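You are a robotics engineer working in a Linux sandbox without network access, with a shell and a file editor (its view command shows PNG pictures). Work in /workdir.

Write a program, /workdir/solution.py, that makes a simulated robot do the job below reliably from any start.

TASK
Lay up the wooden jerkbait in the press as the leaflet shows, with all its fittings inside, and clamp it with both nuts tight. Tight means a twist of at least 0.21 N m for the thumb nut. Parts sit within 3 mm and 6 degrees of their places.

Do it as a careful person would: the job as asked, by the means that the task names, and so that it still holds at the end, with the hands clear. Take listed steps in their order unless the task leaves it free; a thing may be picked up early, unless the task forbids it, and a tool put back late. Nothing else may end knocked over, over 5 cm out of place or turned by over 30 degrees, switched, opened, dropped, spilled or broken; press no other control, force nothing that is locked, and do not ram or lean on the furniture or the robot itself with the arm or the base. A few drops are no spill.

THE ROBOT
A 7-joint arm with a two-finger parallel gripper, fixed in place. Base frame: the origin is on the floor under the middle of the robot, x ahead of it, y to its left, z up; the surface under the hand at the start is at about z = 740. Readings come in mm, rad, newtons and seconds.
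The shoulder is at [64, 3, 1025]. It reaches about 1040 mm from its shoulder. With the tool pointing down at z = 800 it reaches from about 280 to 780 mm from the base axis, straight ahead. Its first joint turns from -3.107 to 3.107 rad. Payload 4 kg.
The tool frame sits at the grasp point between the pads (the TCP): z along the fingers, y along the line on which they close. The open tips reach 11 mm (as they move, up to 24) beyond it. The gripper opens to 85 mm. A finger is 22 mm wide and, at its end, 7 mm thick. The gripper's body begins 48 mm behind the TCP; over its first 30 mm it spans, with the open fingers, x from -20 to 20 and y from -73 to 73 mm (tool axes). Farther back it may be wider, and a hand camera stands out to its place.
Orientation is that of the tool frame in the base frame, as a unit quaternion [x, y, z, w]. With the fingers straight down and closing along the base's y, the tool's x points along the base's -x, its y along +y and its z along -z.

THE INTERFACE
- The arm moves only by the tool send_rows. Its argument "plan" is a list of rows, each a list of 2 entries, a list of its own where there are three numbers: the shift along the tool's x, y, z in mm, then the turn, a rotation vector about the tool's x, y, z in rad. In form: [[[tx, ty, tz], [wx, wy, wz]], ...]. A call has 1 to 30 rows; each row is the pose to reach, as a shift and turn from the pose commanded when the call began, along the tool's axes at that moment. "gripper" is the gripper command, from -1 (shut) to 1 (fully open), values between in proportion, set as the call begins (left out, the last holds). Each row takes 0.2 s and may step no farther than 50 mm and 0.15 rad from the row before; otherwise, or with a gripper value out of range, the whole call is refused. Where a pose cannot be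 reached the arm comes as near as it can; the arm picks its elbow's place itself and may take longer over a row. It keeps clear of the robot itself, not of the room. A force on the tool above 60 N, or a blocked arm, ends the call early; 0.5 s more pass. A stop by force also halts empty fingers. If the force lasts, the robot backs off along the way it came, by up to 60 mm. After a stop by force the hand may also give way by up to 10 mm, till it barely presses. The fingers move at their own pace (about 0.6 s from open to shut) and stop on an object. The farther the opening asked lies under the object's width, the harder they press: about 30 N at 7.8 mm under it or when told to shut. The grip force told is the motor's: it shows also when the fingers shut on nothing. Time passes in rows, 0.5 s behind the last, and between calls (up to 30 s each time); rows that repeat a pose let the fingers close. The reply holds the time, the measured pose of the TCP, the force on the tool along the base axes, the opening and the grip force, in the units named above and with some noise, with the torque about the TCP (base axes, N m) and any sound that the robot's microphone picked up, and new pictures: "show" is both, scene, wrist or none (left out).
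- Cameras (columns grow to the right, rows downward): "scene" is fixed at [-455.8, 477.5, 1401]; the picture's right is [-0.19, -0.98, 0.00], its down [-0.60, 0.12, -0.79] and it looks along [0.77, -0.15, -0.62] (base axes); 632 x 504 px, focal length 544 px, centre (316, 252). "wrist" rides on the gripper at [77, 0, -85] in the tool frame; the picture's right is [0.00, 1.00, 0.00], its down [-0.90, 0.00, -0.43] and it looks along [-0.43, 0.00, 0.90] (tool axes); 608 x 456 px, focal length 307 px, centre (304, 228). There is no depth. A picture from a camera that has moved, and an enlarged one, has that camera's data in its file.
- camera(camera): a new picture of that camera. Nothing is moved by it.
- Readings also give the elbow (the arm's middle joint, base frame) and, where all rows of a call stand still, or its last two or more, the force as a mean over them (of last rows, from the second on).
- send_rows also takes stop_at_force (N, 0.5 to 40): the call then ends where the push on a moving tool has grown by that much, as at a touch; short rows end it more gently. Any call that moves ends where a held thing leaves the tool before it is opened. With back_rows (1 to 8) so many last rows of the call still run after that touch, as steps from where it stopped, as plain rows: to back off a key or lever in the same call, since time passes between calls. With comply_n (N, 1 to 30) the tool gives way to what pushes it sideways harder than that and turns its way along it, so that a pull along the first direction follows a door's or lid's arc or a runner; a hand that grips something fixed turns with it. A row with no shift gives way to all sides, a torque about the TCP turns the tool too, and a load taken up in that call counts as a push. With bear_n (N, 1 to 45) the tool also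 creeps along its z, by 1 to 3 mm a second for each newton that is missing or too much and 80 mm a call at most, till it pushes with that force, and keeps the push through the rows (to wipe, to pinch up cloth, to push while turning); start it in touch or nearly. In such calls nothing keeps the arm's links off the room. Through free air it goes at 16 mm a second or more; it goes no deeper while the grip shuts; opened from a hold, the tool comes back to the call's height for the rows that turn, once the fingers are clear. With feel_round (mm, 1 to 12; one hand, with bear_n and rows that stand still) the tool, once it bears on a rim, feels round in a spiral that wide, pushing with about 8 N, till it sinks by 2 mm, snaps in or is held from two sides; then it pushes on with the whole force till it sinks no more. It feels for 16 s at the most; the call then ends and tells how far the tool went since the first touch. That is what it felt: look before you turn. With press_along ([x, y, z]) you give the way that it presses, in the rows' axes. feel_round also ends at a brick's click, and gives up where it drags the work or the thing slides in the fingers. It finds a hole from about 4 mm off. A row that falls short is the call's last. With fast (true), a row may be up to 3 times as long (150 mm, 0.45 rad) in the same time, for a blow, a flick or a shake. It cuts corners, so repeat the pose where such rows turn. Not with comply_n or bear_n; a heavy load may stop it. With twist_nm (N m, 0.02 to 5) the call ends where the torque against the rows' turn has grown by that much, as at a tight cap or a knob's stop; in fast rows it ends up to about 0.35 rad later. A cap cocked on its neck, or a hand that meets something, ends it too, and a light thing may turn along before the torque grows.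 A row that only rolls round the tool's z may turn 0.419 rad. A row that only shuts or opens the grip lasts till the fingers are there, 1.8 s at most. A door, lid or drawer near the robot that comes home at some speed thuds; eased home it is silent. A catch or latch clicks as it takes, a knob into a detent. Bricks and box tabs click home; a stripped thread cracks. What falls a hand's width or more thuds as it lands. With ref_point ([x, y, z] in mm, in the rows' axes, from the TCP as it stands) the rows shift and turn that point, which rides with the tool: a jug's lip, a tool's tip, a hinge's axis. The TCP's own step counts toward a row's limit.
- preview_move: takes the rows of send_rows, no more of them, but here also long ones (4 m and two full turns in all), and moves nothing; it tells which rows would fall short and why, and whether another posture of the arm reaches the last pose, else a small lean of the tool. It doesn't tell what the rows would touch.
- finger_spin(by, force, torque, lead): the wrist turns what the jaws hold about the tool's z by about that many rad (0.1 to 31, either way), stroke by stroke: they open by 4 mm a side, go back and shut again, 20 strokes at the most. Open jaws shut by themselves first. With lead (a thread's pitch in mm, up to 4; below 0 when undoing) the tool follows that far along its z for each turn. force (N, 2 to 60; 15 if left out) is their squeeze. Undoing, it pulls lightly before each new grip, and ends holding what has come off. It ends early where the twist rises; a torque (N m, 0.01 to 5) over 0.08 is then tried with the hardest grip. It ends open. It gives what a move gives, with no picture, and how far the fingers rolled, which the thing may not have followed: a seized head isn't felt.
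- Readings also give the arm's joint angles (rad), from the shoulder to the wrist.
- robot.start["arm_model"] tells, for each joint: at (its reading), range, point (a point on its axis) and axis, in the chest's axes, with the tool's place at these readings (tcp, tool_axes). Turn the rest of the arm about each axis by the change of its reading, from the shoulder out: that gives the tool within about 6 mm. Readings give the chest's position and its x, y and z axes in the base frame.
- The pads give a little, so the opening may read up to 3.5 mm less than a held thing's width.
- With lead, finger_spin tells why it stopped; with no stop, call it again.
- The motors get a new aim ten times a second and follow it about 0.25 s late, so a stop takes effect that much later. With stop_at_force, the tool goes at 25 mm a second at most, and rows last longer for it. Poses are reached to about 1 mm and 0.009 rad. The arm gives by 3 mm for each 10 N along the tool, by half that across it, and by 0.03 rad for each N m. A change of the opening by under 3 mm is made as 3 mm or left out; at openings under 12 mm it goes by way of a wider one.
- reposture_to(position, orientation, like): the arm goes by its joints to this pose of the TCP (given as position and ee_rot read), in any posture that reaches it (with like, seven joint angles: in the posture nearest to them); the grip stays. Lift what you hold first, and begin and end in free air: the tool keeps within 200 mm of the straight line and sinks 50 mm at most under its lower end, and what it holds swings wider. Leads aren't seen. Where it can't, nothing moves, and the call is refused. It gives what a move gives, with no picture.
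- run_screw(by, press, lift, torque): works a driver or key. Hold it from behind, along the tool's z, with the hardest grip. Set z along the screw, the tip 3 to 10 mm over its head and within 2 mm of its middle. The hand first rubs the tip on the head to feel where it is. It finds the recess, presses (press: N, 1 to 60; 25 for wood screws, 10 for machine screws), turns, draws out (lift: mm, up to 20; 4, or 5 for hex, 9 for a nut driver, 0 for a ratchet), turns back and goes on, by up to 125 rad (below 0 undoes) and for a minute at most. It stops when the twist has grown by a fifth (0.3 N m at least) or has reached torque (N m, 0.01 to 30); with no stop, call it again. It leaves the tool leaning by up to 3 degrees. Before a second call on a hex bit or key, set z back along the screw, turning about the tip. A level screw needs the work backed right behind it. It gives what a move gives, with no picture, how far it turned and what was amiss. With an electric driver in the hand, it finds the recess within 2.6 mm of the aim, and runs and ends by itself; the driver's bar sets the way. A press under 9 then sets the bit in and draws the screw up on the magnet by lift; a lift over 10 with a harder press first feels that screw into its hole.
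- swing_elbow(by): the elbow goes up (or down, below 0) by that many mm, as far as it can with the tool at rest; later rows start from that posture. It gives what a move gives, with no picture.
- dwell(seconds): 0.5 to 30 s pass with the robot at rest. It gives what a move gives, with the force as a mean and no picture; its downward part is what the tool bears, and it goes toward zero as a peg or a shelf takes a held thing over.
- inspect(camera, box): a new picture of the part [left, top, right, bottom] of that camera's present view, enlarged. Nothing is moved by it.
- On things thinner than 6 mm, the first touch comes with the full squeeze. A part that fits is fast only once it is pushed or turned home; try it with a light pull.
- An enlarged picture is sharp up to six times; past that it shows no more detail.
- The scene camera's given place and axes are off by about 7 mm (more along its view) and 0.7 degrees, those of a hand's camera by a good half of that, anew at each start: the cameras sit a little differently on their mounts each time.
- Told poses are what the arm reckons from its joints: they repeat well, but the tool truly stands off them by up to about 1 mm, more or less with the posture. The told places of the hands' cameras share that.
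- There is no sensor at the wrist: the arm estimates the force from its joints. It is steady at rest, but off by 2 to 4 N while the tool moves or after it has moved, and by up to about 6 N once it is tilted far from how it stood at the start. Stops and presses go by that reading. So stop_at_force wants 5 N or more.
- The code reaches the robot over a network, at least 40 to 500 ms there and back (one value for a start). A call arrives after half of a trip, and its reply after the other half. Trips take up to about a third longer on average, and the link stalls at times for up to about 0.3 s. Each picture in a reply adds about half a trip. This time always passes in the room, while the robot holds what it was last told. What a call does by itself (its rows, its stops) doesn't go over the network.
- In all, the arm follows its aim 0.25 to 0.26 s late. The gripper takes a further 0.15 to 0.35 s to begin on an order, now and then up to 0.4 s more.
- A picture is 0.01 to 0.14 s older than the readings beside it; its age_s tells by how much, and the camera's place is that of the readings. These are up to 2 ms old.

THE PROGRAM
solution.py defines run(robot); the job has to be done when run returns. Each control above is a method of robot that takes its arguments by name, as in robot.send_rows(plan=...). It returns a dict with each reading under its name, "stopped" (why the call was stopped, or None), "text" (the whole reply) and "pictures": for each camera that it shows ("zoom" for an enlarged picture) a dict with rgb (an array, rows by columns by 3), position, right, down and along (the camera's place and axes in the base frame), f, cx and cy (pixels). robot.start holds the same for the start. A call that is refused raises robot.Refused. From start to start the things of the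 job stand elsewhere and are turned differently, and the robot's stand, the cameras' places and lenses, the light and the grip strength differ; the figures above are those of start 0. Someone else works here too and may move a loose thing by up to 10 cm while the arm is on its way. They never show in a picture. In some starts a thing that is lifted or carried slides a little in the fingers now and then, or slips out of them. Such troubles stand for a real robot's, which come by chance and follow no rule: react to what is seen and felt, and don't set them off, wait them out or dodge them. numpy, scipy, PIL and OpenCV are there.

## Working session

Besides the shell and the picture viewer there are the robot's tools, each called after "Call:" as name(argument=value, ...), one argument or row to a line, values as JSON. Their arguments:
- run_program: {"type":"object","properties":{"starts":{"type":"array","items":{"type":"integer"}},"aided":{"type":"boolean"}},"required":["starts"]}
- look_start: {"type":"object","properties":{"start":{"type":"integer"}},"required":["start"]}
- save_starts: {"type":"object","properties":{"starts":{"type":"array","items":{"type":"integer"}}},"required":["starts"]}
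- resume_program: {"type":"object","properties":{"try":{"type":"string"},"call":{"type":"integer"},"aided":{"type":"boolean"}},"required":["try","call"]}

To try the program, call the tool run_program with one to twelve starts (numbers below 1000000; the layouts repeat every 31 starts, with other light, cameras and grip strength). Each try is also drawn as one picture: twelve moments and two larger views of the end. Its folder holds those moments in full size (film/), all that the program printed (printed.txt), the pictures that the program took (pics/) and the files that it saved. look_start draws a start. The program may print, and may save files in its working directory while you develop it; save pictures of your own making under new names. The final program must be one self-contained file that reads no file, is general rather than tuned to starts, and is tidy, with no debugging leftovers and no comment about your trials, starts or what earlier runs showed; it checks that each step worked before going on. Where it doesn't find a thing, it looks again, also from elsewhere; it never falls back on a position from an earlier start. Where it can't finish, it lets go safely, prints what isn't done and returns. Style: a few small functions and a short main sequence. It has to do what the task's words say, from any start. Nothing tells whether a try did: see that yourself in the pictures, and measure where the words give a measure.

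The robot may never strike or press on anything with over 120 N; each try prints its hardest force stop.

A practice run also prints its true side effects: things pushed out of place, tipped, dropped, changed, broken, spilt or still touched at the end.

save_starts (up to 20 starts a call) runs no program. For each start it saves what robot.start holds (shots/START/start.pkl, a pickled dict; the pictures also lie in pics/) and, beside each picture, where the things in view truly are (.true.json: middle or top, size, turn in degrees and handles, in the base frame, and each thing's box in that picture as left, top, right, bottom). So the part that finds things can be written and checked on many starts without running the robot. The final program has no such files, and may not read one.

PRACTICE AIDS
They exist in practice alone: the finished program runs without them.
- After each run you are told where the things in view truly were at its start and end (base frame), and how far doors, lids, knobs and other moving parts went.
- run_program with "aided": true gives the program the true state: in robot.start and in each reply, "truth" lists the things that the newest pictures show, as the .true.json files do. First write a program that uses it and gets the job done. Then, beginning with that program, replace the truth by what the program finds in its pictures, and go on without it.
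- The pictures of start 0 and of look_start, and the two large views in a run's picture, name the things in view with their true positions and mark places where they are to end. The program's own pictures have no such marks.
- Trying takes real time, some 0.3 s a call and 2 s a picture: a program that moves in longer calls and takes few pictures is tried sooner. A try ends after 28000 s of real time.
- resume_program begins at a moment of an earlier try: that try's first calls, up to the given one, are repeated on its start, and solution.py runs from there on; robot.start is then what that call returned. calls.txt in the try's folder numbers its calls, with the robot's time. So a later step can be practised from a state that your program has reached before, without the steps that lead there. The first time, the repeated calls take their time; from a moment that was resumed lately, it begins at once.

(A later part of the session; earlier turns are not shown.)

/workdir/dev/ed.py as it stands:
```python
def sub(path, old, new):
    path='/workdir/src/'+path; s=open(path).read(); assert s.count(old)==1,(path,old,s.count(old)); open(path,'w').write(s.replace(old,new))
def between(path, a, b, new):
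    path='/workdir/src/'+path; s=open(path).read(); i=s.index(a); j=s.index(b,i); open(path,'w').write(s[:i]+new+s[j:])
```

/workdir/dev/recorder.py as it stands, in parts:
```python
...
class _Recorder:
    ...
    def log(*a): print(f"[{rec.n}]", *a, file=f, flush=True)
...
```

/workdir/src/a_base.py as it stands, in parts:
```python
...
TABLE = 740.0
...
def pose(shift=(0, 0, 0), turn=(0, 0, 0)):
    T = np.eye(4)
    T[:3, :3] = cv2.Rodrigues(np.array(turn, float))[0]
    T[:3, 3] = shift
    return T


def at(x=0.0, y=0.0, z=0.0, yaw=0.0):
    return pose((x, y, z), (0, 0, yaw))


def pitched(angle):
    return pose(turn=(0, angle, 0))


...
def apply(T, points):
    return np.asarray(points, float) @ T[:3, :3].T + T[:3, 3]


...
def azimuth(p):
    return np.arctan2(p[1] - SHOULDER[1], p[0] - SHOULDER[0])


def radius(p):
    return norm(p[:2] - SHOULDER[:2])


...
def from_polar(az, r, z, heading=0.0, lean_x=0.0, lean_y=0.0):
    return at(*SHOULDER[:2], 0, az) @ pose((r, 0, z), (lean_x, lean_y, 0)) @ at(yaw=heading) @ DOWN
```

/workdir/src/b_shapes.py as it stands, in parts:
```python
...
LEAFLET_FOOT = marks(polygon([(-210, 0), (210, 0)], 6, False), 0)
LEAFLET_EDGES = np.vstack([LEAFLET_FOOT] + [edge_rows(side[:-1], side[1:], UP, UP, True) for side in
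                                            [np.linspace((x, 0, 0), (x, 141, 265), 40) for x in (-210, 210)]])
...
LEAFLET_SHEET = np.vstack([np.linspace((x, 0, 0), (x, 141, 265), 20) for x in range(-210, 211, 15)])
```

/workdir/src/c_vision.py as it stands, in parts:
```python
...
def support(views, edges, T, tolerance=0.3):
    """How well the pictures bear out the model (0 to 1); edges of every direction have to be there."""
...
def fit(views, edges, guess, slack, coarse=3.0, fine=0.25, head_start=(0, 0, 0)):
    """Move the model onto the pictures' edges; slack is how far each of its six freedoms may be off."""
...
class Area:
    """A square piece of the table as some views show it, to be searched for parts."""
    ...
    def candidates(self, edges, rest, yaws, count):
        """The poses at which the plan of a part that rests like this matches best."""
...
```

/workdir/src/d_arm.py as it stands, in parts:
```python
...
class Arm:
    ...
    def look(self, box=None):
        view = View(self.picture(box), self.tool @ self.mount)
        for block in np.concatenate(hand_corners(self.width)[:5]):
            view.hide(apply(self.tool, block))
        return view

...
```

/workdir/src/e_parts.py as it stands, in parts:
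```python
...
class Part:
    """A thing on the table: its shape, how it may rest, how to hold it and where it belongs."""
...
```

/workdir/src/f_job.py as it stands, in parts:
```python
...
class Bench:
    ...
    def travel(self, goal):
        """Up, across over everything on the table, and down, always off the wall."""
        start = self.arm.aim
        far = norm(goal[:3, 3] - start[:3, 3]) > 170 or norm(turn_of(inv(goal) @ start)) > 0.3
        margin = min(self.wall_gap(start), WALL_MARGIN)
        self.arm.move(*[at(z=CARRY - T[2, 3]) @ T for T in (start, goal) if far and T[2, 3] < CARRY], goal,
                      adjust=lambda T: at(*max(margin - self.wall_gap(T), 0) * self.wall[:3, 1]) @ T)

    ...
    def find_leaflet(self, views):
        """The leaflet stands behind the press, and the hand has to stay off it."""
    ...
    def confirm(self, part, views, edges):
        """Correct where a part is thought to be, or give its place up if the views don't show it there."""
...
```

```bash
cd /workdir && cat src/f_job.py src/z_main.py
```

```text
# ---------------------------------------------------------------- the job

CARRY = TABLE + 140     # the height of the TCP on the way
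WALL_MARGIN = 20.0
LEAD = 1.25             # of the studs' thread
TWIST = 0.3             # N m on the nuts
STALLS = 5              # the twist is read with noise: it has to be felt so many times running


class Bench:
    """The arm and all that it knows about the table."""

    def __init__(self, robot):
        self.arm = Arm(robot)
        self.press, self.board, self.parts = bill_of_parts()
        self.leaflet = np.empty((0, 3))
        self.wall = at(y=-2000)     # its y axis points into the room
        self.held = self.grasp = self.taken_at = None
        self.clear_spot = None      # where the first half has lain
        eye = robot.start["pictures"]["scene"]
        self.middle = eye["position"] + eye["along"] * (TABLE + 50 - eye["position"][2]) / eye["along"][2]

    # ------------------------------------------------------------ moving and looking

    def wall_gap(self, tool):
        """How far the hand, the wrist and the load stay from the wall."""
        points = [*np.concatenate(hand_corners(50))] + ([apply(inv(self.grasp), self.held.points)] if self.held else [])
        return apply(inv(self.wall) @ tool, np.vstack(points))[:, 1].min()

    def travel(self, goal):
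        """Up, across over everything on the table, and down, always off the wall."""
        start = self.arm.aim
        far = norm(goal[:3, 3] - start[:3, 3]) > 170 or norm(turn_of(inv(goal) @ start)) > 0.3
        margin = min(self.wall_gap(start), WALL_MARGIN)
        self.arm.move(*[at(z=CARRY - T[2, 3]) @ T for T in (start, goal) if far and T[2, 3] < CARRY], goal,
                      adjust=lambda T: at(*max(margin - self.wall_gap(T), 0) * self.wall[:3, 1]) @ T)

    def past_load(self, view):
        """Blank out of a view what the hand holds."""
        if self.held and not isinstance(self.held, Harness):
            points = self.held.points
            view.hide(apply(self.arm.tool @ inv(self.grasp), points + 1.5 * unit(points - points.mean(0))))
        return view

    def watch(self, points, zoom=1.5):
        centre = points.mean(0)
        return self.arm.look(self.arm.box_round(np.vstack([centre + (points - centre) * zoom, centre - 18, centre + 18])))

    def watch_from_two_sides(self, tool, points, zoom=1.5):
        """Two pictures of these points, from either side of the way in to the tool pose."""
        stands = [within_reach(above(tool, x, y)) for x, y in [(-15, 65), (-15, -65), (-75, 0), (0, 35), (0, -35)]]
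        obstacles = self.obstacles([self.held])
        stands = [T for T in stands if clearance(T, 85, obstacles) > 12] + [above(tool)]
        pair = max(itertools.combinations_with_replacement(stands, 2), key=lambda pair: norm(pair[0] - pair[1]))
        views = []
        for T in sorted(pair, key=lambda T: norm(T - self.arm.aim)):
            self.travel(T)
            views.append(self.past_load(self.watch(points, zoom)))
        return views

    def look_down_on(self, spots, zoom):
        """Sharp pictures of the table from above each (azimuth, radius)."""
        views = []
        for az, r in spots:
            self.travel(from_polar(az, np.clip(r - 90, 400, 610), TABLE + 275) @ pitched(0.5 if r > 640 else 0.42))
            views += [self.past_load(view) for view in self.arm.look_in_tiles(zoom)]
        return views

    def sweep(self, shift=0.0, zoom=2):
        spots = [(0.8, 660), (0.38, 620), (-0.04, 580), (-0.42, 600), (-0.78, 580)]
        return self.look_down_on([(azimuth(self.middle) + shift + turn, r) for turn, r in spots], zoom)

    def look_round(self, centre, spread, zoom=2):
        az, r = azimuth(centre), radius(centre)
        return self.look_down_on([(az - spread / r, r + spread), (az + spread / r, r + spread), (az, r - spread)], zoom)

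    # ------------------------------------------------------------ finding

    def search(self, parts, views, centre, reach, effort=1):
        """Look for the parts in these views; returns all sightings."""
        areas = {cell: Area(views, centre, reach + 100 * (cell > 1), cell) for cell in {part.cell for part in parts}}
        found = [entry for part in parts for entry in sightings(part, areas[part.cell], self.vacant, effort)]
        self.assign(found)
        return found

    def assign(self, found, lenience=0.0):
        """Give each part its best sighting at a place that no other part has."""
        for score, T, part in sorted(found, key=lambda entry: -entry[0]):
            if part.pose is None and score > part.least - lenience and self.vacant(part, T):
                part.pose = T
                log("found", part.name, round(score, 2), T[:3, 3], round(tilt(T), 2))

    def vacant(self, part, T):
        """Whether the part could be at this pose, given where the other things are."""
        if part.host is None:
            return True
        if apply(T, part.points)[:, 2].min() < TABLE - 4:
            return False
        if part.symmetric and self.press.pose is not None:
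            x, y, z = apply(inv(self.press.pose) @ T, part.points.mean(0))
            if abs(x) < 115 and abs(y) < 36 and z < -9:
                return False
        rivals = [other for other in self.parts if other.pose is not None and other.symmetric == part.symmetric
                  and (other.symmetric or not other.placed)]
        return all(norm(other.pose[:3, 3] - T[:3, 3]) > (other.width + part.width) / 2.5 for other in rivals)

    def find(self, part):
        """Look for a part from above where it was, then farther round, then all over the table."""
        near = self.middle if part.last_seen is None else part.last_seen
        found, zoom = [], 2 + part.symmetric
        log("find", part.name, near)
        for look, centre, reach in [(lambda: self.look_round(near, 50, zoom), near, 200),
                                    (lambda: self.look_round(near, 130, zoom), near, 330),
                                    (lambda: self.sweep(0.15, zoom), self.middle, 520)]:
            found += self.search([part], look(), centre, reach, effort=3)
            if part.pose is not None:
                return
        self.assign(found, lenience=part.least - 0.3)
        if part.pose is None:
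            raise Trouble(f"I can't find the {part.name}")

    def survey(self):
        """Find the press, then all round it, and last the small parts on their board."""
        self.arm.unwind()
        self.travel(from_polar(azimuth(self.middle), 440, TABLE + 260))
        self.arm.calibrate()
        self.find(self.press)
        self.middle, self.press.pose = self.press.pose[:3, 3], None
        views = self.sweep()
        self.search([self.press, self.board] + [part for part in self.parts if not part.symmetric], views, self.middle, 560)
        for part in (self.press, self.board):
            if part.pose is None:
                self.find(part)
        self.find_wall(views)
        self.find_leaflet(views)
        fittings, small = self.board.pose[:3, 3], [part for part in self.parts if part.symmetric]
        for part in small:
            part.lose(fittings)
        views = views[8:] + self.look_round(fittings, 60)
        self.board.pose = fit(views, BOARD_EDGES, self.board.pose, self.board.slack)
        self.search(small, views, fittings, 280)
        for part in self.parts:
            if part.pose is not None:
                part.seen_at(part.pose)

    def find_wall(self, views):
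        """The wall stands on the outermost line that runs back from the table's front edge, beyond the board."""
        yaws = azimuth(self.middle) + np.arange(-0.6, 0.6, 0.015)
        guesses = Area(views, self.middle, 900, 3.0).candidates(TABLE_CORNER, at(z=TABLE), yaws, 16)
        fits = [fit(views, TABLE_CORNER, T, (10, 10, 1, 0.001, 0.001, 0.03), 6) for T in guesses]
        seen = [T for T in fits if min(support(views, edges, T, 0.7) for edges in (TABLE_CORNER, WALL_FOOT)) > 0.35
                and (inv(T) @ self.board.pose)[1, 3] > 160]
        self.wall = max(seen, key=lambda T: (inv(T) @ self.board.pose)[1, 3], default=self.wall)
        log("wall", self.wall[:3, 3], apply(inv(self.wall), self.middle), (inv(self.wall) @ self.board.pose)[:2, 3])

    def find_leaflet(self, views):
        """The leaflet stands behind the press, and the hand has to stay off it."""
        az, r = azimuth(self.press.pose[:3, 3]), radius(self.press.pose[:3, 3])
        area = Area(views, from_polar(az, r + 200, 0)[:3, 3], 330, 2.0)
        guesses = area.candidates(LEAFLET_FOOT, at(z=TABLE), az - np.pi / 2 + np.arange(-0.7, 0.7, 0.015), 100)
        behind = [T for T in guesses if -400 < (inv(T) @ self.press.pose)[1, 3] < -60][:10]
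        fits = [fit(views, LEAFLET_EDGES, T, (15, 10, 1, 0.001, 0.001, 0.05), 10) for T in behind]
        T = max(fits, key=lambda T: support(views, LEAFLET_EDGES, T, 0.5), default=self.press.pose)
        score = support(views, LEAFLET_EDGES, T, 0.5)
        log("leaflet", round(score, 2), T[:3, 3])
        if score > Part.least:
            self.leaflet = apply(T, LEAFLET_SHEET)

    def confirm(self, part, views, edges):
        """Correct where a part is thought to be, or give its place up if the views don't show it there."""
        score, T = refine(part, views, part.pose, edges)
        log("  confirm", part.name, round(score, 2), "shift",  T[:3, 3] - part.pose[:3, 3], "at", T[:3, 3], "tilt", round(tilt(T), 3), "colour", round(off_colour(part, views, T), 2))
        if score - off_colour(part, views, T) < part.least or support(views[-1:], edges, T) < 0.4 * score:
            part.doubt()
            if part.symmetric:
                self.assign(sightings(part, Area(views, T[:3, 3], 50, part.cell), self.vacant, 3), lenience=-0.1)
            raise Trouble(f"the {part.name} is not where I expected it")
        part.seen_at(T)

    def locate(self, host, views, edges):
        """Measure the press, with all that is in it, by these edges of the press or the grooved half."""
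        score, T = refine(host, views, host.pose, edges, slack=(8, 8, 0.5, 0.01, 0.01, 0.1))
        log("  host", host.name, round(score, 2), round(support(views[-1:], edges, T), 2), "shift", T[:3, 3] - host.pose[:3, 3], "at", T[:3, 3], "tilt", round(tilt(T), 3))
        seen = score > host.least and abs(T[2, 3] - FACE) < 5
        if seen:
            self.shift_press(T @ inv(host.pose))
        return seen

    def shift_press(self, change):
        for part in [self.press] + [part for part in self.parts if part.placed]:
            part.pose = change @ part.pose

    def find_press_again(self):
        """With the lure in it the press looks the same from both ends; it has turned the shorter way."""
        press, before = self.press, self.press.pose
        press.lose(before[:3, 3])
        try:
            self.find(press)
            change = press.pose @ inv(before)
        finally:
            press.pose = before
        if change[0, 0] < 0 and self.parts[0].placed:
            change = change @ before @ at(yaw=np.pi) @ inv(before)
        self.shift_press(change)

    # ------------------------------------------------------------ planning

    def obstacles(self, but):
        return np.vstack([self.leaflet] + [apply(part.pose, part.points) for part in [self.press] + self.parts
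                                           if part.pose is not None and part not in but])

    def steps_round(self, part):
        """Points on the board and its tray near the part, where they rise above its foot."""
        tops, foot = apply(self.board.pose, BOARD_TOPS), apply(part.pose, part.points)[:, 2].min()
        return tops[(tops[:, 2] > foot + 2) & (norm(tops - part.pose[:3, 3], axis=1) < 45)]

    def best_seat(self, part, grasp, seats=None):
        """Of the ways in which the part may go in, the easiest with this grasp, and its awkwardness."""
        obstacles = self.obstacles([part, part.host]) if isinstance(part, Peg) else self.leaflet
        return min(((awkwardness(part.tool_at(seat, grasp), part.width + 5, obstacles), seat) for seat in seats or part.seats()),
                   key=lambda pair: pair[0])

    def choose_grasp(self, part):
        """The easiest grasp, counting how it will do at the press; a fallen part may be set aside first."""
        obstacles = np.vstack([self.obstacles([part, isinstance(part, Harness) and part.host]), self.steps_round(part)])
        at_press, best = {}, (np.inf, None)
        detour = 11 if part.symmetric and tilt(part.pose) > 0.25 else np.inf
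        for T in part.equal_poses():
            for grasp in part.grasps(T):
                tool = T @ grasp
                cost = awkwardness(tool, part.opening(grasp), obstacles) + part.handicap(grasp)
                cost += sum(resemblance(tool, earlier) for earlier in part.tried)
                if cost < best[0]:
                    cost += 30 * (min(self.wall_gap(tool), self.wall_gap(above(tool))) < WALL_MARGIN / 2)
                    kind = (grasp[2] if part.symmetric else grasp).round(2).tobytes()
                    if kind not in at_press:
                        at_press[kind] = min(self.best_seat(part, part.squeezed(grasp))[0], detour)
                    best = min(best, (cost + at_press[kind], (T, grasp)), key=lambda option: option[0])
        if best[0] == np.inf:
            part.doubt()
            raise Trouble(f"I can't get at the {part.name}")
        part.pose, grasp = best[1]
        return grasp

    # ------------------------------------------------------------ picking and placing

    def pick(self, part):
        arm = self.arm
        arm.keep_posture()
        grasp = self.choose_grasp(part)
        log("pick", part.name, to_polar(part.pose @ grasp), "grasp", grasp[:3, 3], round(tilt(grasp), 2), np.array(arm.reply["joint angles"]))
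        arm.grip(part.opening(grasp) if part.symmetric else 85)
        part.tried.append(part.pose @ grasp)
        views = self.watch_from_two_sides(part.tried[-1], apply(part.pose, part.points))
        part.tried.pop()
        self.confirm(part, views, part.edges)
        grasp = self.choose_grasp(part)
        body = apply(inv(grasp), part.points)
        close = at(z=body[abs(body[:, 0]) < 25, 2].min() - tip_depth(part.width) - 8)
        arm.grip(part.opening(grasp))
        tool = part.pose @ grasp
        part.tried.append(tool)
        self.travel(above(tool))
        if arm.feel_to(tool @ close, 12, 10) < 3:
            self.confirm(part, views + [self.watch(apply(part.pose, part.points))], part.edges)
            tool = part.pose @ grasp
            arm.move(tool @ close)
            if arm.feel_to(tool, 8, 3) > 1.2 and part.symmetric:
                arm.move(at(z=0.5) @ arm.tool)
        self.grasp, self.taken_at = part.squeezed(inv(part.pose) @ arm.tool), arm.aim
        if not (part.bite(self.grasp) > part.least_bite and self.take(part)):
            raise Trouble(f"I get no hold of the {part.name}")
        if self.clear_spot is None:
            self.clear_spot = apply(part.pose, (0, 0, -17))
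        arm.move(above(tool), step=25)

    def take(self, part):
        """Shut the fingers and lift a little; True if the part comes along freely."""
        arm = self.arm
        self.grasp[:3, 3] -= self.grasp[:3, 1] * (self.grasp[:3, 3] @ self.grasp[:3, 1])
        arm.grip(0)
        log("  width", arm.width, arm.reply["finger_force"])
        if self.grips(part) and not arm.move(at(z=15) @ arm.aim, step=5, stop_at_force=15):
            self.held = part
        return self.held is part

    def grips(self, part):
        width = part.span(self.grasp)
        return max(width - 3.6, 0.3 * width) < self.arm.width < width + 1.5

    def check_load(self, *also):
        """See that the part is still in the hand, and how it sits there; returns the view."""
        part, arm = self.held, self.arm
        if not self.grips(part):
            raise Trouble(f"the {part.name} has left the fingers")
        view = self.watch(np.vstack([apply(arm.tool @ inv(self.grasp), part.points), *also]))
        self.grasp = part.squeezed(regauge(part, view, arm.tool, self.grasp))
        return self.past_load(view)

    def line_up(self, part):
        """Carry the part to the press and look at its seat; returns the seat and the views."""
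        for _ in range(3):
            cost, seat = self.best_seat(part, self.grasp)
            if cost == np.inf:
                raise Trouble(f"I can't reach the place of the {part.name} with this grasp")
            tool, target = part.tool_at(seat, self.grasp, part.entry), apply(part.host.pose @ seat, part.points)
            log("place", part.name, to_polar(tool))
            views = self.watch_from_two_sides(tool, target, 4 if part.symmetric else 1.5)
            if self.locate(part.host, views, part.landmarks):
                return seat, views
            self.find_press_again()
        raise Trouble(f"I can't make out the place of the {part.name}")

    def insert(self, part, seat, views, nudge):
        """Lower the part into its seat, looking on the way at how it sits in the hand; True if it went in."""
        arm = self.arm
        self.check_load()
        if self.best_seat(part, self.grasp, [seat])[0] == np.inf:
            return False
        arm.move(above(part.tool_at(seat, self.grasp, part.entry)), part.tool_at(seat, self.grasp, part.entry + 25))
        arm.move(part.tool_at(seat, self.grasp, part.entry + 8), step=8)
        view = self.check_load(apply(part.host.pose @ seat, part.points))
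        if tilt(arm.tool @ inv(self.grasp)) > 0.2:
            return False
        self.locate(part.host, views + [view], part.landmarks)
        aimed = seat @ at(*nudge * unit(np.cross(self.grasp[:3, 1], UP)))
        arm.move(part.tool_at(aimed, self.grasp, part.entry + 3))
        if arm.feel_to(part.tool_at(aimed, self.grasp), 10) > max(2.7, part.entry / 3):
            return False
        if isinstance(part, Nut):
            self.start_on_thread(part)
        elif isinstance(part, Peg):
            grasp = self.grasp
            self.check_load()
            if tilt(arm.tool @ inv(self.grasp)) > 0.2:
                return False
            self.grasp = grasp
        return True

    def place(self, part):
        """Put the part in; where it meets a rim or swings in the fingers, begin again, a little to either side."""
        for nudge in (0, 0, 1.5, -1.5):
            if part.symmetric and self.best_seat(part, self.grasp)[0] == np.inf:
                return self.set_aside()
            if self.insert(part, *self.line_up(part), nudge):
                return self.let_go()
            self.arm.move(at(z=25) @ self.arm.aim, step=10)
        raise Trouble(f"the {part.name} won't go in")

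    def set_down(self, tool):
        arm = self.arm
        arm.move(at(z=25) @ arm.aim, step=10)
        self.travel(above(tool))
        arm.move(at(z=15) @ tool)
        arm.feel_to(tool, 8)
        self.let_go()

    def set_aside(self):
        """Lay the held part where there is room to take it anew, aslant to the arm."""
        part, obstacles = self.held, self.obstacles([self.held])
        T = self.taken_at @ inv(self.grasp)
        foot = np.r_[T[:2, 3], apply(T, part.points)[:, 2].min()]
        aslant = azimuth(self.clear_spot) + np.pi / 4 - np.arctan2(T[1, 2], T[0, 2])
        goals = [at(*self.clear_spot, aslant + yaw) @ at(*-foot) @ self.taken_at for yaw in turns(4)]
        self.set_down(min(goals, key=lambda T: awkwardness(T, 30, obstacles)))

    def let_go(self):
        part, arm = self.held, self.arm
        part.seen_at(arm.tool @ inv(self.grasp))
        self.held = None
        arm.grip(max(part.span(self.grasp) + 5, 13))
        arm.move(at(z=15) @ arm.aim, above(arm.aim), step=15)

    def check(self, part):
        """Look whether the part sits in its place."""
        seat = part.nearest_seat()
        middle = seat[:3, 3]
        tool = from_polar(azimuth(middle), radius(middle) - 10, middle[2] + 30) @ pitched(0.3 + 0.15 * (radius(middle) > 720))
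        views = self.watch_from_two_sides(tool, apply(seat, part.points), 3 if part.symmetric else 1.2)
        self.locate(part.host, views, PLATE_EDGES if part.host is self.press else part.landmarks)
        part.pose = max(part.pose, part.nearest_seat(), key=lambda T: refine(part, views, T, part.showing)[0])
        self.confirm(part, views, part.showing)
        log("CHECK", part.name, round(part.offset(), 2), (inv(part.host.pose @ part.seat) @ part.pose)[:3, 3])
        return part.sits()

    def coax(self, harness):
        """Stroke a wire that lies beside its grooves into them with the finger tips."""
        arm, seat = self.arm, harness.nearest_seat()
        turned = min((seat @ at(2, yaw=yaw) @ DOWN for yaw in (0, np.pi)), key=lambda T: abs(to_polar(T)[3]))
        tool = at(z=1.6 + tip_depth(13)) @ turned
        arm.grip(13)
        self.travel(above(tool))
        arm.move(at(z=8) @ tool)
        arm.feel_to(tool, 6)
        for x, y in [(0, 9), (0, -9), (0, 0), (-24, 0), (24, 0), (0, 0), (0, 9), (0, -9), (0, 0)]:
            arm.move(tool @ at(x, y), step=4, stop_at_force=12)
        arm.move(above(tool), step=15)

    # ------------------------------------------------------------ the nuts

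    def stroke(self, nut, poses):
        """Turn the nut through these tool poses, following its thread; True if the twist soon stopped the wrist."""
        arm, start = self.arm, self.arm.tool
        room = max((inv(nut.host.pose @ nut.seat) @ nut.pose)[2, 3], 0)
        stopped = arm.follow([at(z=-min(LEAD * 0.14 * k / (2 * np.pi), room)) @ T for k, T in enumerate(poses)], twist_nm=TWIST)
        angle = -turn_of(arm.tool @ inv(start))[2]
        nut.pose = at(z=-min(LEAD * angle / (2 * np.pi), room)) @ nut.pose
        log("  stroke", round(angle, 2), stopped, round(room, 1), arm.width, np.array(arm.reply["joint angles"][:3]))
        return stopped and angle < 0.8

    def start_on_thread(self, nut):
        grasp, obstacles = self.grasp, self.leaflet
        nut.pose = at(z=-1) @ self.arm.tool @ inv(grasp)
        poses = (at(*nut.pose[:3, 3], -a) @ at(*-nut.pose[:3, 3]) @ nut.pose @ grasp for a in np.arange(0, 1.3, 0.14))
        self.stroke(nut, list(itertools.takewhile(lambda T: reachable(T) and clearance(T, 40, obstacles) > 5, poses)) or [self.arm.aim])

    def tighten(self, nut):
        """Run the nut down, stroke by stroke, until it has stopped the wrist several times running."""
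        arm = self.arm
        nut.pose = nut.host.pose @ nut.seat @ at(z=(inv(nut.host.pose @ nut.seat) @ nut.pose)[2, 3])

        def arc(pitch):
            centre = at(*nut.pose[:3, 3], azimuth(nut.pose[:3, 3]))
            grasp = nut.grasp(centre, nut.holds[0], DOWN @ pitched(pitch))
            return [T for T in (centre @ at(yaw=a) @ grasp for a in np.arange(1.26, -1.3, -0.14)) if reachable(T)]

        pitch = max((0, 0.15, 0.3, 0.42), key=lambda pitch: len(arc(pitch)) - 12 * pitch)
        poses = arc(pitch)
        if len(poses) < 5:
            raise Trouble(f"I have no room to turn the {nut.name}")
        arm.keep_posture()
        arm.grip(nut.width + 10)
        self.travel(above(poses[len(poses) // 2]))
        if arm.feel_to(poses[len(poses) // 2], 8, 8) > 3:
            raise Trouble(f"the fingers don't get down beside the {nut.name}")
        stalls = 0
        for _ in range(25 + 400 // len(poses)):
            poses = arc(pitch)
            self.swing_to(poses, 0)
            arm.grip(0)
            if not self.grips(nut):
                raise Trouble(f"the {nut.name} is not on its stud")
            stalls = stalls + 1 if self.stroke(nut, poses) else 0
            arm.grip(nut.width + 10)
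            if stalls == STALLS:
                self.swing_to(poses, len(poses) // 2)
                return arm.move(above(arm.aim), step=25)
        raise Trouble(f"the {nut.name} doesn't get tight")

    def swing_to(self, poses, goal):
        """Go along an arc of poses, from the nearest one to the one with this index."""
        here = int(np.argmin([norm(turn_of(inv(T) @ self.arm.aim)) for T in poses]))
        self.arm.follow([poses[k] for k in np.linspace(here, goal, abs(goal - here) + 1).round().astype(int)] + [poses[goal]])

    # ------------------------------------------------------------ the steps of the leaflet

    def finish(self, part):
        """Do what is left to do for a part that is at its place; True if it then sits."""
        sits = self.check(part)
        if isinstance(part, Nut) and part.on_stud():
            self.tighten(part)
        elif isinstance(part, Harness) and not sits and part.offset() < 10:
            self.coax(part)
        else:
            return sits
        return self.check(part)

    def install(self, part):
        """Bring the part into its place and see that it is there."""
        if part.pose is None:
            self.find(part)
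        for _ in range(3):
            part.placed = part.offset() < 15 and self.finish(part)
            if part.placed:
                return
            self.pick(part)
            self.place(part)
        raise Trouble(f"the {part.name} does not sit in its place")

    def recover(self):
        """Lay what is still held back where it came from, open the hand and rise."""
        arm, part = self.arm, self.held
        for again in (False, True):
            if self.held and self.grips(part):
                if again:
                    arm.unwind()
                with contextlib.suppress(Trouble):
                    self.set_down(self.taken_at)
        if self.held:
            self.held = None
            part.lose(arm.tool[:3, 3])
        with contextlib.suppress(Trouble):
            arm.grip(max(arm.width + 5, 14))
            if arm.aim[2, 3] < CARRY - 40:
                arm.move(at(z=15) @ arm.aim, above(arm.aim), step=15)
        arm.keep_posture()

    def persist(self, step, *arguments, attempts=12):
        """Do a step, starting it afresh after any trouble."""
        for attempt in range(attempts):
            try:
                return step(*arguments)
            except Trouble as trouble:
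                log("TROUBLE", trouble)
                self.recover()
                if attempt == attempts - 1:
                    raise

    def withdraw(self):
        with contextlib.suppress(Trouble):
            self.travel(from_polar(azimuth(self.arm.aim[:3, 3]), 430, TABLE + 280))


def run(robot):
    bench = Bench(robot)
    try:
        bench.persist(bench.survey, attempts=2)
        for part in bench.parts:
            bench.persist(bench.install, part)
        bench.persist(bench.tighten, bench.parts[-2], attempts=2)
        print("The jerkbait is laid up and both nuts are tight.")
    except Trouble as trouble:
        left = [part.name for part in bench.parts if not part.placed]
        print(f"Stopped: {trouble}. Not done: {', '.join(left) or 'the last check of the nuts'}.")
    bench.withdraw()
```

```bash
cd /workdir && cat dev/build.sh dev/recorder.py dev/dv.py dev/t_leaf.py dev/res.sh dev/summ.sh dev/ed.py; ls; ls dev
```

```text
#!/bin/bash
# build.sh [main file] : development build with recorder
cd /workdir; cat src/[a-y]_*.py ${1:-src/z_main.py} dev/recorder.py > solution.py; python3 -m py_compile solution.py


# ---- development recorder
import pickle as _pickle, traceback as _traceback, time as _time
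class _Recorder:
    def __init__(self, robot):
        self._robot, self.Refused, self.start, self._f = robot, robot.Refused, robot.start, open("rec.pkl", "wb")
        self.n = 0
        _pickle.dump(robot.start, self._f)
    def __getattr__(self, name):
        def call(**kw):
            self.n += 1
            try:
                r = getattr(self._robot, name)(**kw)
            except self.Refused as e:
                _pickle.dump((name, kw, str(e)), self._f); self._f.flush(); raise
            c = dict(r); c["pictures"] = {k: {a: b for a, b in p.items() if a != "rgb"} for k, p in (r.get("pictures") or {}).items()}
            _pickle.dump((name, kw, c), self._f); self._f.flush()
            return r
        return call
_run = run
def run(robot):
    global log
    rec = _Recorder(robot); f = open("log.txt", "w")
    def log(*a): print(f"[{rec.n}]", *a, file=f, flush=True)
    np.set_printoptions(suppress=True, precision=2, linewidth=200)
    try: _run(rec)
    except Exception: _traceback.print_exc(limit=-3); _traceback.print_exc(file=f); f.flush()
    print("calls", rec.n, "cpu", round(_time.process_time()))
import sys,glob,pickle,time,json,os
sys.path.insert(0,'/workdir/dev')
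import numpy as np
np.set_printoptions(suppress=True,precision=2,linewidth=200)
def source(): return ''.join(open(f).read() for f in sorted(glob.glob('/workdir/src/[a-y]_*.py')))
exec(compile(source(),'lure','exec'),globals())
def load(p): return pickle.load(open(p+'.pkl','rb'))
def axes(pic):
    T=np.eye(4); T[:3,:3]=Rotation.from_matrix(np.c_[pic['right'],pic['down'],pic['along']]).as_matrix(); return T
def oldview(d,mount,width=None):
    tool=axes(d['pic'])@inv(MOUNT); tool[:3,3]=d['pos']; v=View(d['pic'],tool@mount)
    if width is not None:
        for b in np.concatenate(hand_corners(width)[:5]): v.hide(apply(tool,b))
    return v
def draw(v,items,scale=1,crop=None,mask=False,tol=.4):
    im=(255*(v.rgb/255.)**.75).astype(np.uint8)[...,::-1].copy()
    if mask: im[v.free==0]//=2; im[v.free==0,0]+=60
    o=0
    if crop is not None:
        c=v.project(crop[0]); w=crop[1]*v.f/norm(v.camera[:3,3]-crop[0]); scale=400/w; o=c-w/2*(1+1j)
        im=cv2.warpAffine(im,np.array([[scale,0,-o.real*scale],[0,scale,-o.imag*scale]]),(400,400),flags=cv2.INTER_CUBIC)
    elif scale!=1: im=cv2.warpAffine(im,np.array([[scale,0,0],[0,scale,0.]]),(int(im.shape[1]*scale),int(im.shape[0]*scale)),flags=cv2.INTER_CUBIC)
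    for e,T in items:
        p,uv,n,sl=v.contour(e,T)
        if len(p)<1: continue
        off,w=v.nearest_edges(uv,n,np.hypot(tol*np.median(norm(sl,axis=1)),.6))
        for q,k in zip((uv-o)*scale,w): cv2.circle(im,(int(q.real*8),int(q.imag*8)),8,(0,int(255*k),int(255*(1-k))),-1,cv2.LINE_AA,3)
    return im
def sheet(ims,cols,name='/workdir/dev/t1.png'):
    h=max(i.shape[0] for i in ims); w=max(i.shape[1] for i in ims)
    ims=[cv2.copyMakeBorder(i,0,h-i.shape[0],0,w-i.shape[1],0) for i in ims]
    while len(ims)%cols: ims.append(ims[0]*0)
    cv2.imwrite(name,np.vstack([np.hstack(ims[i:i+cols]) for i in range(0,len(ims),cols)]))
def desc(T): return f"{T[:3,3].round(1)} yaw {np.degrees(np.arctan2(T[1,0],T[0,0])):.2f} tilt {np.degrees(np.arccos(np.clip(T[2,2],-1,1))):.1f}"
def oldcal(s):
    vs=[]
    for n in ['g1_0','g1_1','g-0.5_0']:
        d=load(f'/workdir/runs/012_start{s}/{n}'); v=View(d['pic'],MOUNT); v.edges=finger_edges(d['extra'][0]); vs.append(v)
    G=[at(*g) for g in itertools.product(np.arange(-6,7,2.),repeat=3)]
    G.sort(key=lambda T:-support(vs,None,T,1.0))
    F=[fit(vs,None,T,(5,5,5,.01,.01,.01),1.5,.05) for T in G[:4]]; S=[support(vs,None,T,.15) for T in F]
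    return F,S,vs
def records(run):
    d=f'/workdir/runs/{run}'; f=open(d+'/rec.pkl','rb'); start=pickle.load(f); R=[]
    files=sorted(p for p in glob.glob(d+'/pics/*.png') if not os.path.basename(p).startswith('000_')); 
    files.sort(key=lambda p:int(os.path.basename(p).split('_')[0])); k=0
    if 'wrist' not in (start.get('pictures') or {}): start=dict(start,pictures=pickle.load(open(sorted(glob.glob(f'/workdir/dev/state_*_{run.split("_")[1]}_*.pkl'))[0],'rb'))['start']['pictures'])
    while True:
        try: r=pickle.load(f)
        except EOFError: break
        if isinstance(r[2],dict):
            for name in sorted(r[2]['pictures']):
                P=r[2]['pictures'][name]
                if k==0 and norm(np.subtract(json.load(open(files[0][:-3]+'json'))['position'],P['position']))>.01: k=1
                P['file']=files[k]; k+=1
        R.append(r)
    return start,R
class Replay:
    class Refused(Exception): pass
    class End(BaseException): pass
    def __init__(s,run,stop=None): s.start,s.R=records(run); s.n=0; s.stop=stop or len(s.R)
    def __getattr__(s,name):
        def call(**kw):
            if s.n>=s.stop: raise s.End('end')
            nm,k0,r=s.R[s.n]; s.n+=1
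            if nm!=name: raise s.End(f'diverged at {s.n}: {nm} vs {name}')
            if isinstance(r,str): raise s.Refused(r)
            r=dict(r); r['pictures']={k:dict(p,rgb=cv2.imread(p['file'])[...,::-1].copy()) for k,p in r['pictures'].items()}
            return r
        return call
def truth_of(R):
    out=[]
    for r in R:
        if isinstance(r[2],dict):
            for t in r[2].get('truth') or []:
                if not any(o['name']==t['name'] and norm(np.subtract(o['centre'],t['centre']))<3 for o in out): out.append(t)
    return out
def views_of(run,first=0,last=10**9,mount=None):
    rp=Replay(run); arm=Arm(rp); arm.mount=mount if mount is not None else pickle.load(open(f'/workdir/runs/{run}/mount.pkl','rb')); out=[]
    for i,(nm,kw,r) in enumerate(rp.R[:last]):
        if isinstance(r,str): continue
        if nm in('inspect','camera'):
            if i+1>=first: rp.n=i; out.append(arm.look(kw.get('box'))); out[-1].call=i+1; out[-1].tool=arm.tool.copy(); out[-1].width=arm.width
        elif 'position' in r: arm.read(r)
    return out
def track(run,name,first,last,rel=True):
    f=open(f'/workdir/runs/{run}/rec.pkl','rb'); pickle.load(f); i=0; prev=None
    while i<last:
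        try: n,k,r=pickle.load(f)
        except EOFError: break
        i+=1
        if i>=first and isinstance(r,dict) and 'position' in r:
            T=pose(r['position'],Rotation.from_quat(r['ee_rot']).as_rotvec())
            d=[(t['centre'],t['yaw'],t['tilt'],t['foot_top_z']) for t in r.get('truth') or [] if name in t['name']]
            print(i,T[:3,3],'w',r['grip_width'],'F',r['force'],(r['stopped'] or '')[:45],d if d!=prev else '"'); prev=d
def shots(run,calls,cols=3,size=(608,456)):
    s,R=records(run); ims=[]
    for c in calls:
        r=R[c-1][2]
        if isinstance(r,dict) and r['pictures']:
            im=cv2.resize(cv2.imread(list(r['pictures'].values())[0]['file']),size); cv2.putText(im,str(c),(5,25),0,1,(0,255,0),2); ims.append(im)
    sheet(ims,cols)
def forces(run,first,last,only=None):
    f=open(f'/workdir/runs/{run}/rec.pkl','rb'); pickle.load(f); i=0
    while i<last:
        try: n,k,r=pickle.load(f)
        except EOFError: break
        i+=1
        if i>=first and isinstance(r,dict) and 'position' in r and (only is None or only in k):
            T=pose(r['position'],Rotation.from_quat(r['ee_rot']).as_rotvec())
            print(i,T[:3,3],'h %.2f'%to_polar(T)[3],'w',r['grip_width'],'F',r['force'],'M',r['moment'],(r['stopped'] or '')[:110])
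def truths(run,first,last,name):
    f=open(f'/workdir/runs/{run}/rec.pkl','rb'); pickle.load(f); i=0; prev=None
    while i<last:
        try: n,k,r=pickle.load(f)
        except EOFError: break
        i+=1
        if i>=first and isinstance(r,dict):
            d=[(t['name'][:9],t['centre'],t['yaw'],t['tilt']) for t in r.get('truth') or [] if any(s in t['name'] for s in name.split('|'))]
            if d and d!=prev: print(i,d); prev=d
from dv import *
import dv,re
class R: start=pickle.load(open('/workdir/shots/0/start.pkl','rb'))
for d in sorted(glob.glob('/workdir/runs/028_*')+glob.glob('/workdir/runs/029_*')+glob.glob('/workdir/runs/027_*'))[int(sys.argv[1])::2]:
    run=os.path.basename(d); L=open(d+'/log.txt').read()
    if run=='028_start98': continue
    m=list(re.finditer(r'\[(\d+)\] found press [\d.]+ \[(.*)\]',L))[-1]; p=np.array(m[2].split(),float); n=int(m[1])
    V=views_of(run,n-25,n)[-20:]; b=Bench(R); b.press.pose=at(*p); o=[]
    dv.log=lambda *a:o.extend(a); b.find_leaflet(V)
    s,Rr=records(run); t=[t['centre'] for t in truth_of(Rr[:70]) if 'leaflet' in t['name']]
    print(run[4:],o[1],o[2].round(),'mid',b.leaflet.mean(0).round()[:2] if len(b.leaflet) else None,'true',t[:1],'old',re.search(r'leaflet ([\d.]+)',L)[1],flush=True)
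#!/bin/bash
# res.sh run call count : build a program that goes on from this call
cd /workdir/dev; [ -f state_$1_$2.pkl ] || python3 state.py $1 $2 >/dev/null
(echo "NAME, COUNT = \"$1_$2\", $3"; cat m_resume.py) > /tmp/m.py; ./build.sh /tmp/m.py
#!/bin/bash
for d in /workdir/runs/$1_*; do echo "== $(basename $d): $(grep CHECK $d/log.txt | sed -E 's/.*CHECK [a-z ]+ ([0-9.]+) .*/\1/' | tr '\n' ' ')"; grep "TROUBLE\|\] find\|Error" $d/log.txt | cut -c1-130 | sed -E 's/^\[[0-9]+\] (TROUBLE I can.t get at)/\1/' | uniq; done
def sub(path, old, new):
    path='/workdir/src/'+path; s=open(path).read(); assert s.count(old)==1,(path,old,s.count(old)); open(path,'w').write(s.replace(old,new))
def between(path, a, b, new):
    path='/workdir/src/'+path; s=open(path).read(); i=s.index(a); j=s.index(b,i); open(path,'w').write(s[:i]+new+s[j:])
__pycache__
dev
pics
runs
shots
solution.py
src
src_old3
src_old4
src_old5
start0
M.pkl
__pycache__
build.sh
cal1.py
cal2.py
cal3.py
dv.py
e1.py
e2.py
e3.py
e4.py
ed.py
fallen_028_start102.pkl
fallen_028_start121.pkl
fallen_028_start129.pkl
fallen_028_start133.pkl
g81.pkl
geo1.py
geo2.py
geo3.py
geo4.py
joint.npy
lay2.py
lay3.py
lay4.py
layout.txt
leaf0.png
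leaf1.png
leaf2.png
lib0.py
m_resume.py
m_scene0.png
m_scene1.png
m_sweep.py
m_wrist0.png
m_wrist1.png
meas.py
mock.py
mont.py
mounts.py
opts.py
recorder.py
replay.py
res.sh
state.py
state_018_start39_104.pkl
state_018_start50_171.pkl
state_021_start81_110.pkl
summ.sh
t.py
t0.py
t1.png
t2.png
t_a.py
t_b.py
t_big.py
t_board.py
t_c.py
t_cal.py
t_cal2.py
t_cal3.py
t_d.py
t_e.py
t_f.py
t_g.py
t_h.py
t_leaf.py
t_lean.py
t_n.py
t_n2.py
t_plan.py
t_reg.py
t_show.py
t_small.py
t_wall.py
tile.py
tint.py
tint0.pkl
tint1.pkl
truth0.py
x5.npy
x_nut.py
```

```bash
cd /workdir/dev && python3 - <<'E'
from ed import *
between('f_job.py','    def find_leaflet(self, views):','    def confirm(self','''    def find_leaflet(self, views):
        """The leaflet stands behind the press, and the hand has to stay off it."""
        az, r = azimuth(self.press.pose[:3, 3]), radius(self.press.pose[:3, 3])
        for turn in (-0.15, 0.15):
            self.travel(from_polar(az + turn, 540, TABLE + 275) @ pitched(0.85))
            views = views + [self.arm.look()]
        area = Area(views, from_polar(az, r + 200, 0)[:3, 3], 330, 2.0)
        lines = area.candidates(LEAFLET_FOOT, at(z=TABLE), az - np.pi / 2 + np.arange(-0.7, 0.7, 0.015), 100)
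        behind = [T for T in lines if -400 < (inv(T) @ self.press.pose)[1, 3] < -60][:10]
        guesses = [max((T @ at(x) for x in range(-210, 211, 15)), key=lambda T: support(views, LEAFLET_EDGES, T, 5))
                   for T in behind]
        fits = [fit(views, LEAFLET_EDGES, T, (15, 10, 1, 0.001, 0.001, 0.05), 10) for T in guesses]
        T = max(fits, key=lambda T: support(views, LEAFLET_EDGES, T, 0.5), default=self.press.pose)
        score = support(views, LEAFLET_EDGES, T, 0.5)
        log("leaflet", round(score, 2), T[:3, 3])
        if score > Part.least:
            self.leaflet = apply(T, LEAFLET_SHEET)

''')
sub('f_job.py','''        if apply(T, part.points)[:, 2].min() < TABLE - 4:
            return False
''','''        points = apply(T, part.points)
        if points[:, 2].min() < TABLE - 4 or norm(self.leaflet[:, :2] - points[:, :2].mean(0), axis=1).min(initial=99) < 10:
            return False
''')
E
cd /workdir; dev/build.sh; cd dev; (timeout 500 python3 mock.py 2>&1 | tail -35)
```

```text
0 ++++++++++++ calls 441 t 891 {('wall', 'clamp bar'): 14.1}
1 +++++++-++++ calls 420 t 844 {}
2 ++++++++++++ calls 444 t 890 {('unreach', 'medium weight'): -320.0, ('unreach', 'head dowel'): -320.0, ('wall', 'clamp bar'): 15.6, ('unreach', 'head nut'): -320.0, ('unreach', 'tail nut'): -320.0}
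3 ++++++++++++ calls 441 t 874 {}
4 ++++++++++++ calls 473 t 902 {('wall', 'clamp bar'): 15.5}
5 ++++++++++++ calls 458 t 908 {('unreach', 'tail dowel'): -717.0}
6 ++++++++++++ calls 441 t 880 {}
7 ++++++++++++ calls 443 t 894 {}
8 ++++++++++++ calls 443 t 884 {}
9 ++++++++++[head nut: I can't get at the head nut]+ calls 333 t 621 {}
10 ++++-+++++++ calls 420 t 854 {('wall', 'clamp bar'): 14.7}
11 ++++++++++++ calls 442 t 891 {}
12 ++++++++++++ calls 443 t 887 {}
13 ++++++++++++ calls 442 t 882 {('wall', 'clamp bar'): 15.5, ('unreach', 'tail nut'): -320.0}
14 ++++++++++++ calls 442 t 880 {('wall', 'clamp bar'): -51.2, ('unreach', 'tail nut'): -320.0}
15 ++++++++++++ calls 441 t 874 {}
16 ++++++++++++ calls 441 t 890 {}
17 ++++++++++++ calls 443 t 881 {}
18 ++++++++++++ calls 441 t 883 {('unreach', 'tail nut'): -320.0}
19 ++++++++++++ calls 442 t 893 {}
20 ++++++++++++ calls 444 t 895 {}
21 ++++++++++++ calls 441 t 881 {}
22 ++++++++++++ calls 441 t 878 {('unreach', 'tail nut'): -320.0}
23 ++++++++++++ calls 441 t 874 {}
24 ++++++++++++ calls 444 t 887 {}
25 ++++++++++++ calls 441 t 871 {}
26 ++++++++++++ calls 441 t 879 {('wall', 'clamp bar'): 15.5}
```

```bash
cd /workdir/dev; cat mock.py; timeout 200 python3 mock.py 14 v | tail -30
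```

```text
"""kinematic mock: truth for vision, checks rows, reach and clearances"""
from dv import *
import dv
from truth0 import truth0
exec(open('/workdir/src/z_main.py').read(),dv.__dict__)
NAMES={'glue press':'press','grooved lure half':'grooved half','wire harness':'wire harness','large lead weight':'large weight','medium lead weight':'medium weight','small lead weight':'small weight','red rattle':'rattle','plain lure half':'plain half','clamp bar':'clamp bar'}
def world(s,rng):
    W={}; tw={'beech dowel':['head dowel','tail dowel'],'thumb nut':['head nut','tail nut']}; seen=[]
    for t in truth0(s):
        if any(o['name']==t['name'] and norm(np.subtract(o['centre'],t['centre']))<4 for o in seen): continue
        seen.append(t); n=NAMES.get(t['name']) or (tw[t['name']].pop(0) if tw.get(t['name']) else None)
        T=at(*t['centre'],np.radians(t['yaw']))
        if 'leaflet' in t['name']:
            f=T@at(0,-70,0); f[2,3]=TABLE
            if radius(f[:3,3])>radius(T[:3,3]): f=T@at(yaw=np.pi)@at(0,-70,0); f[2,3]=TABLE
            W['leaflet']=f
        if t['name']=='weights board': W['fittings board']=at(*t['centre'][:2],749,np.radians(t['yaw']))
        if not n: continue
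        if t['tilt']>20: T=T@pitched(np.radians(t['tilt']))
        elif t['tilt']>2: T=T@rolled(np.radians(t['tilt']))
        W[n]=T@{'press':at(z=-5),'grooved half':at(z=8.5),'wire harness':at(y=17.3),'plain half':at(z=-8.5),'clamp bar':at(z=-8)}.get(n,at(z=-8.5) if 'nut' in n else at())
    return W
WALLS={1:(704,-143),5:(706,-214),7:(703,-71),10:(636,-216),18:(668,-178),12:(704,-214),16:(669,-107),21:(705,-74),23:(672,-107),25:(672,-180),19:(671,-250),27:(706,-214),3:(636,-71),6:(636,-144),8:(705,-142),11:(672,-109),15:(706,-144),17:(704,-144),22:(598,-108),24:(669,-107),0:(636,-216),9:(703,-73),20:(669,-38),28:(704,-217)}
class Mock:
    class Refused(Exception): pass
    def __init__(m,s):
        m.start=pickle.load(open(f'/workdir/shots/{s}/start.pkl','rb')); m.W=world(s,np.random.default_rng(s)); m.T=pose(m.start['position'],Rotation.from_quat(m.start['ee_rot']).as_rotvec())
        m.w=85; m.held=None; m.n=0; m.t=0; m.notes={}; m.turn={}
    def reply(m,stop=None): m.n+=1; return {'position':m.T[:3,3].tolist(),'ee_rot':Rotation.from_matrix(m.T[:3,:3]).as_quat().tolist(),'grip_width':m.w,'finger_force':0,'force':[0,0,0],'stopped':stop,'joint angles':[0]*7}
    def reposture_to(m,position,orientation,like): m.T=pose(position,Rotation.from_quat(orientation).as_rotvec()); return m.reply()
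    def note(m,k,v):
        k=(k,m.phase); m.notes[k]=min(m.notes.get(k,1e9),round(float(v),1))
    def send_rows(m,plan,gripper=None,twist_nm=None,**kw):
        assert 1<=len(plan)<=30; b=m.b; m.t+=.2*len(plan)+.7
        P={p.name:p for p in [b.press]+b.parts}
        if gripper is not None:
            w=(gripper+1)*42.5; m.w=w
            if w>0 and m.held and not isinstance(m.held[0],dv.Nut) and norm((m.W["press"]@m.held[0].seat-m.W[m.held[0].name])[:3,3])<9 and m.held[0].entry<12: m.W[m.held[0].name]=m.W["press"]@m.held[0].seat
            if w>0: m.held=None
            else:
                tip=apply(m.T,(0,0,18)); p=m.part
                if norm(apply(m.W[p.name],p.core)-tip,axis=1).min()<15: m.held=(p,inv(m.T)@m.W[p.name]); m.w=p.span(inv(m.W[p.name])@m.T)
        T0=m.T; last=np.eye(4)
        for sh,tu in plan:
            S=pose(sh,tu); d=inv(last)@S
            if norm(d[:3,3])>50 or norm(turn_of(d))>.15: raise m.Refused(f'row too long {norm(d[:3,3])} {norm(turn_of(d))}')
            last=S; prev=m.T; m.T=T0@S
            if twist_nm and m.held:
                m.turn[m.held[0].name]=m.turn.get(m.held[0].name,0)+abs(turn_of(m.T@inv(prev))[2])
                if m.turn[m.held[0].name]>39: m.W[m.held[0].name]=m.W['press']@m.held[0].seat; m.held=(m.held[0],inv(m.T)@m.W[m.held[0].name]); return m.reply('the torque grew by the amount asked')
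            if not reachable(m.T) and 270.5<norm(wrist_of(m.T))<726.5: m.note('unreach',-norm(m.T[:3,3]-309.5*m.T[:3,2]-SHOULDER))
            if len(b.leaflet):
                c=clearance(m.T,m.w,b.leaflet)
                if m.held: c=min(c,norm(apply(m.T@m.held[1],m.held[0].points[::9])[:,None]-b.leaflet,axis=2).min())
                if c<15: m.note('leaflet',c)
            c=apply(inv(m.wall)@m.T,np.vstack([hand_corners(m.w).reshape(-1,3)]+([apply(m.held[1],m.held[0].points)] if m.held else [])))[:,1].min()
            if c<19: m.note('wall',c)
            obs=[apply(T,P[n].points) for n,T in m.W.items() if n in P and P[n] is not m.part]
            c=clearance(m.T,m.w,np.vstack(obs))
            if c<0 and m.phase[-3:] not in ("nut","alf"): m.note('hand',c)
            if m.held: m.W[m.held[0].name]=m.T@m.held[1]
        return m.reply()
class V:
    def hide(s,*a): pass
def trial(s,verbose=False,edit=None):
    m=Mock(s); m.part=None; m.phase='survey'; L=[]
    if edit: edit(m.W)
    dv.log=lambda *a: L.append(' '.join(map(str,a)))
    b=dv.Bench(m); m.b=b
    dv.Arm.look=lambda s,box=None: V(); dv.Arm.calibrate=lambda s: None
    dv.support=lambda *a,**k: .7; dv.refine=lambda part,views,guess,edges=None,slack=None: (.7,(m.W[part.name]@(DOWN if isinstance(part,dv.Peg) and m.W[part.name][:3,2]@guess[:3,2]<0 else at())).copy()); dv.likeness=lambda *a,**k: .7
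    dv.regauge=lambda part,view,tool,grasp: grasp
    def search(self,parts,*a,**k):
        for p in parts:
            if p.name in m.W: p.pose=m.W[p.name].copy()
        return []
    dv.Bench.search=search
    def fl(self,v): 
        if 'leaflet' in m.W: self.leaflet=apply(m.W['leaflet'],LEAFLET_SHEET)
    dv.Bench.find_leaflet=fl
    m.wall=at(*WALLS.get(s%31,(0,-2000)),TABLE,np.pi/4) if s%31 in WALLS else at(*(m.W['press'][:2,3]+np.array([.707,-.707])*(610 if 'clamp bar' not in m.W else 100+(m.W['clamp bar']-m.W['press'])[:2,3]@[.707,-.707])),TABLE,np.pi/4)
    def fw(self,*a): self.wall=m.wall
    dv.Bench.find_wall=fw; dv.off_colour=lambda *a: 0
    if 'clamp bar' not in m.W: m.W['clamp bar']=at(620,-30,755,.8)
    if 'fittings board' not in m.W: m.W['fittings board']=at(*{5:(650,100.5),9:(636,285),19:(622,91.5),27:(651.7,124.7)}.get(s%31,m.W['clamp bar'][:2,3]+(-63,63)),749,np.radians({5:-46.2,9:-47.8,19:-50,27:-39}.get(s%31,-45)))
    dv.fit=lambda v,e,g,*a,**k: g
    b.survey(); out=[]
    for p in b.parts:
        m.part=p; m.phase=p.name
        if p.name not in m.W or (p.host.name not in m.W): m.W[p.name]=m.W['press']@p.seat; p.pose=m.W[p.name].copy(); p.placed=True; out.append('-'); continue
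        try: b.install(p); out.append('+')
        except dv.Trouble as e: out.append(f'[{p.name}: {e}]'); m.held=b.held=None; m.W[p.name]=m.W['press']@p.seat; p.pose=m.W[p.name].copy(); p.placed=True; b.arm.unwind()
    print(s,''.join(out),'calls',m.n,'t',round(m.t),m.notes,flush=True)
    if verbose: print('\n'.join(l for l in L if l.startswith(('pick','place','CHECK'))))
if __name__=='__main__':
    for s in [int(a) for a in sys.argv[1:] if a!='v'] or range(31): trial(s,'v' in sys.argv)
CHECK medium weight 0.0 [ 0. -0.  0.]
pick large weight [  0.26 708.51 783.04   0.14  -0.    -0.  ] grasp [ 0.    0.   24.04] 0.0 [0 0 0 0 0 0 0]
place large weight [  0.88 525.44 806.04  -0.01  -0.     0.  ]
CHECK large weight 0.0 [ 0. -0.  0.]
pick small weight [  0.29 663.77 783.04   1.49  -0.    -0.  ] grasp [ 0.   -0.   24.04] 0.0 [0 0 0 0 0 0 0]
place small weight [  0.87 501.51 806.04   0.     0.     0.  ]
CHECK small weight 0.0 [-0.  0.  0.]
pick rattle [  0.45 639.14 783.05   1.24  -0.    -0.  ] grasp [ 0.    0.   24.05] 0.0 [0 0 0 0 0 0 0]
place rattle [  0.83 528.93 806.05  -1.27  -0.     0.  ]
CHECK rattle 0.0 [0. 0. 0.]
pick head dowel [  0.34 502.28 783.02  -1.02  -0.     0.  ] grasp [-0.    0.   24.02] 0.0 [0 0 0 0 0 0 0]
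place head dowel [  0.86 570.69 806.02  -0.51   0.    -0.  ]
CHECK head dowel 0.0 [-0. -0.  0.]
pick tail dowel [  0.29 476.42 783.02  -0.07  -0.     0.  ] grasp [-0.   -0.   24.02] 0.0 [0 0 0 0 0 0 0]
place tail dowel [  0.81 482.5  806.02   0.06  -0.    -0.  ]
CHECK tail dowel 0.0 [ 0. -0.  0.]
pick plain half [  1.29 576.73 771.06   1.11  -0.    -0.  ] grasp [-5.   -0.   22.56] 0.0 [0 0 0 0 0 0 0]
place plain half [  0.86 522.2  806.56   0.28  -0.    -0.  ]
CHECK plain half 0.5 [ 0.   0.  -0.5]
pick clamp bar [  0.16 621.25 777.42   2.09  -0.03   0.06] grasp [70.    0.   26.46] 0.0 [0 0 0 0 0 0 0]
place clamp bar [  0.89 584.98 839.46   0.25  -0.     0.  ]
CHECK clamp bar 0.5 [ 0.   0.  -0.5]
pick head nut [  0.37 635.32 776.26   0.14  -0.    -0.  ] grasp [-0.    0.   27.76] 0.0 [0 0 0 0 0 0 0]
place head nut [  0.91 648.19 840.76  -0.04  -0.    -0.  ]
CHECK head nut 5.75 [-0.   -0.    5.75]
CHECK head nut 0.0 [0. 0. 0.]
pick tail nut [  0.23 662.96 776.26   0.09  -0.    -0.  ] grasp [ 0.    0.   27.76] 0.0 [0 0 0 0 0 0 0]
place tail nut [  0.76 389.48 840.76   0.12   0.    -0.  ]
CHECK tail nut 5.75 [-0.    0.    5.75]
CHECK tail nut 0.0 [-0.  0.  0.]
```

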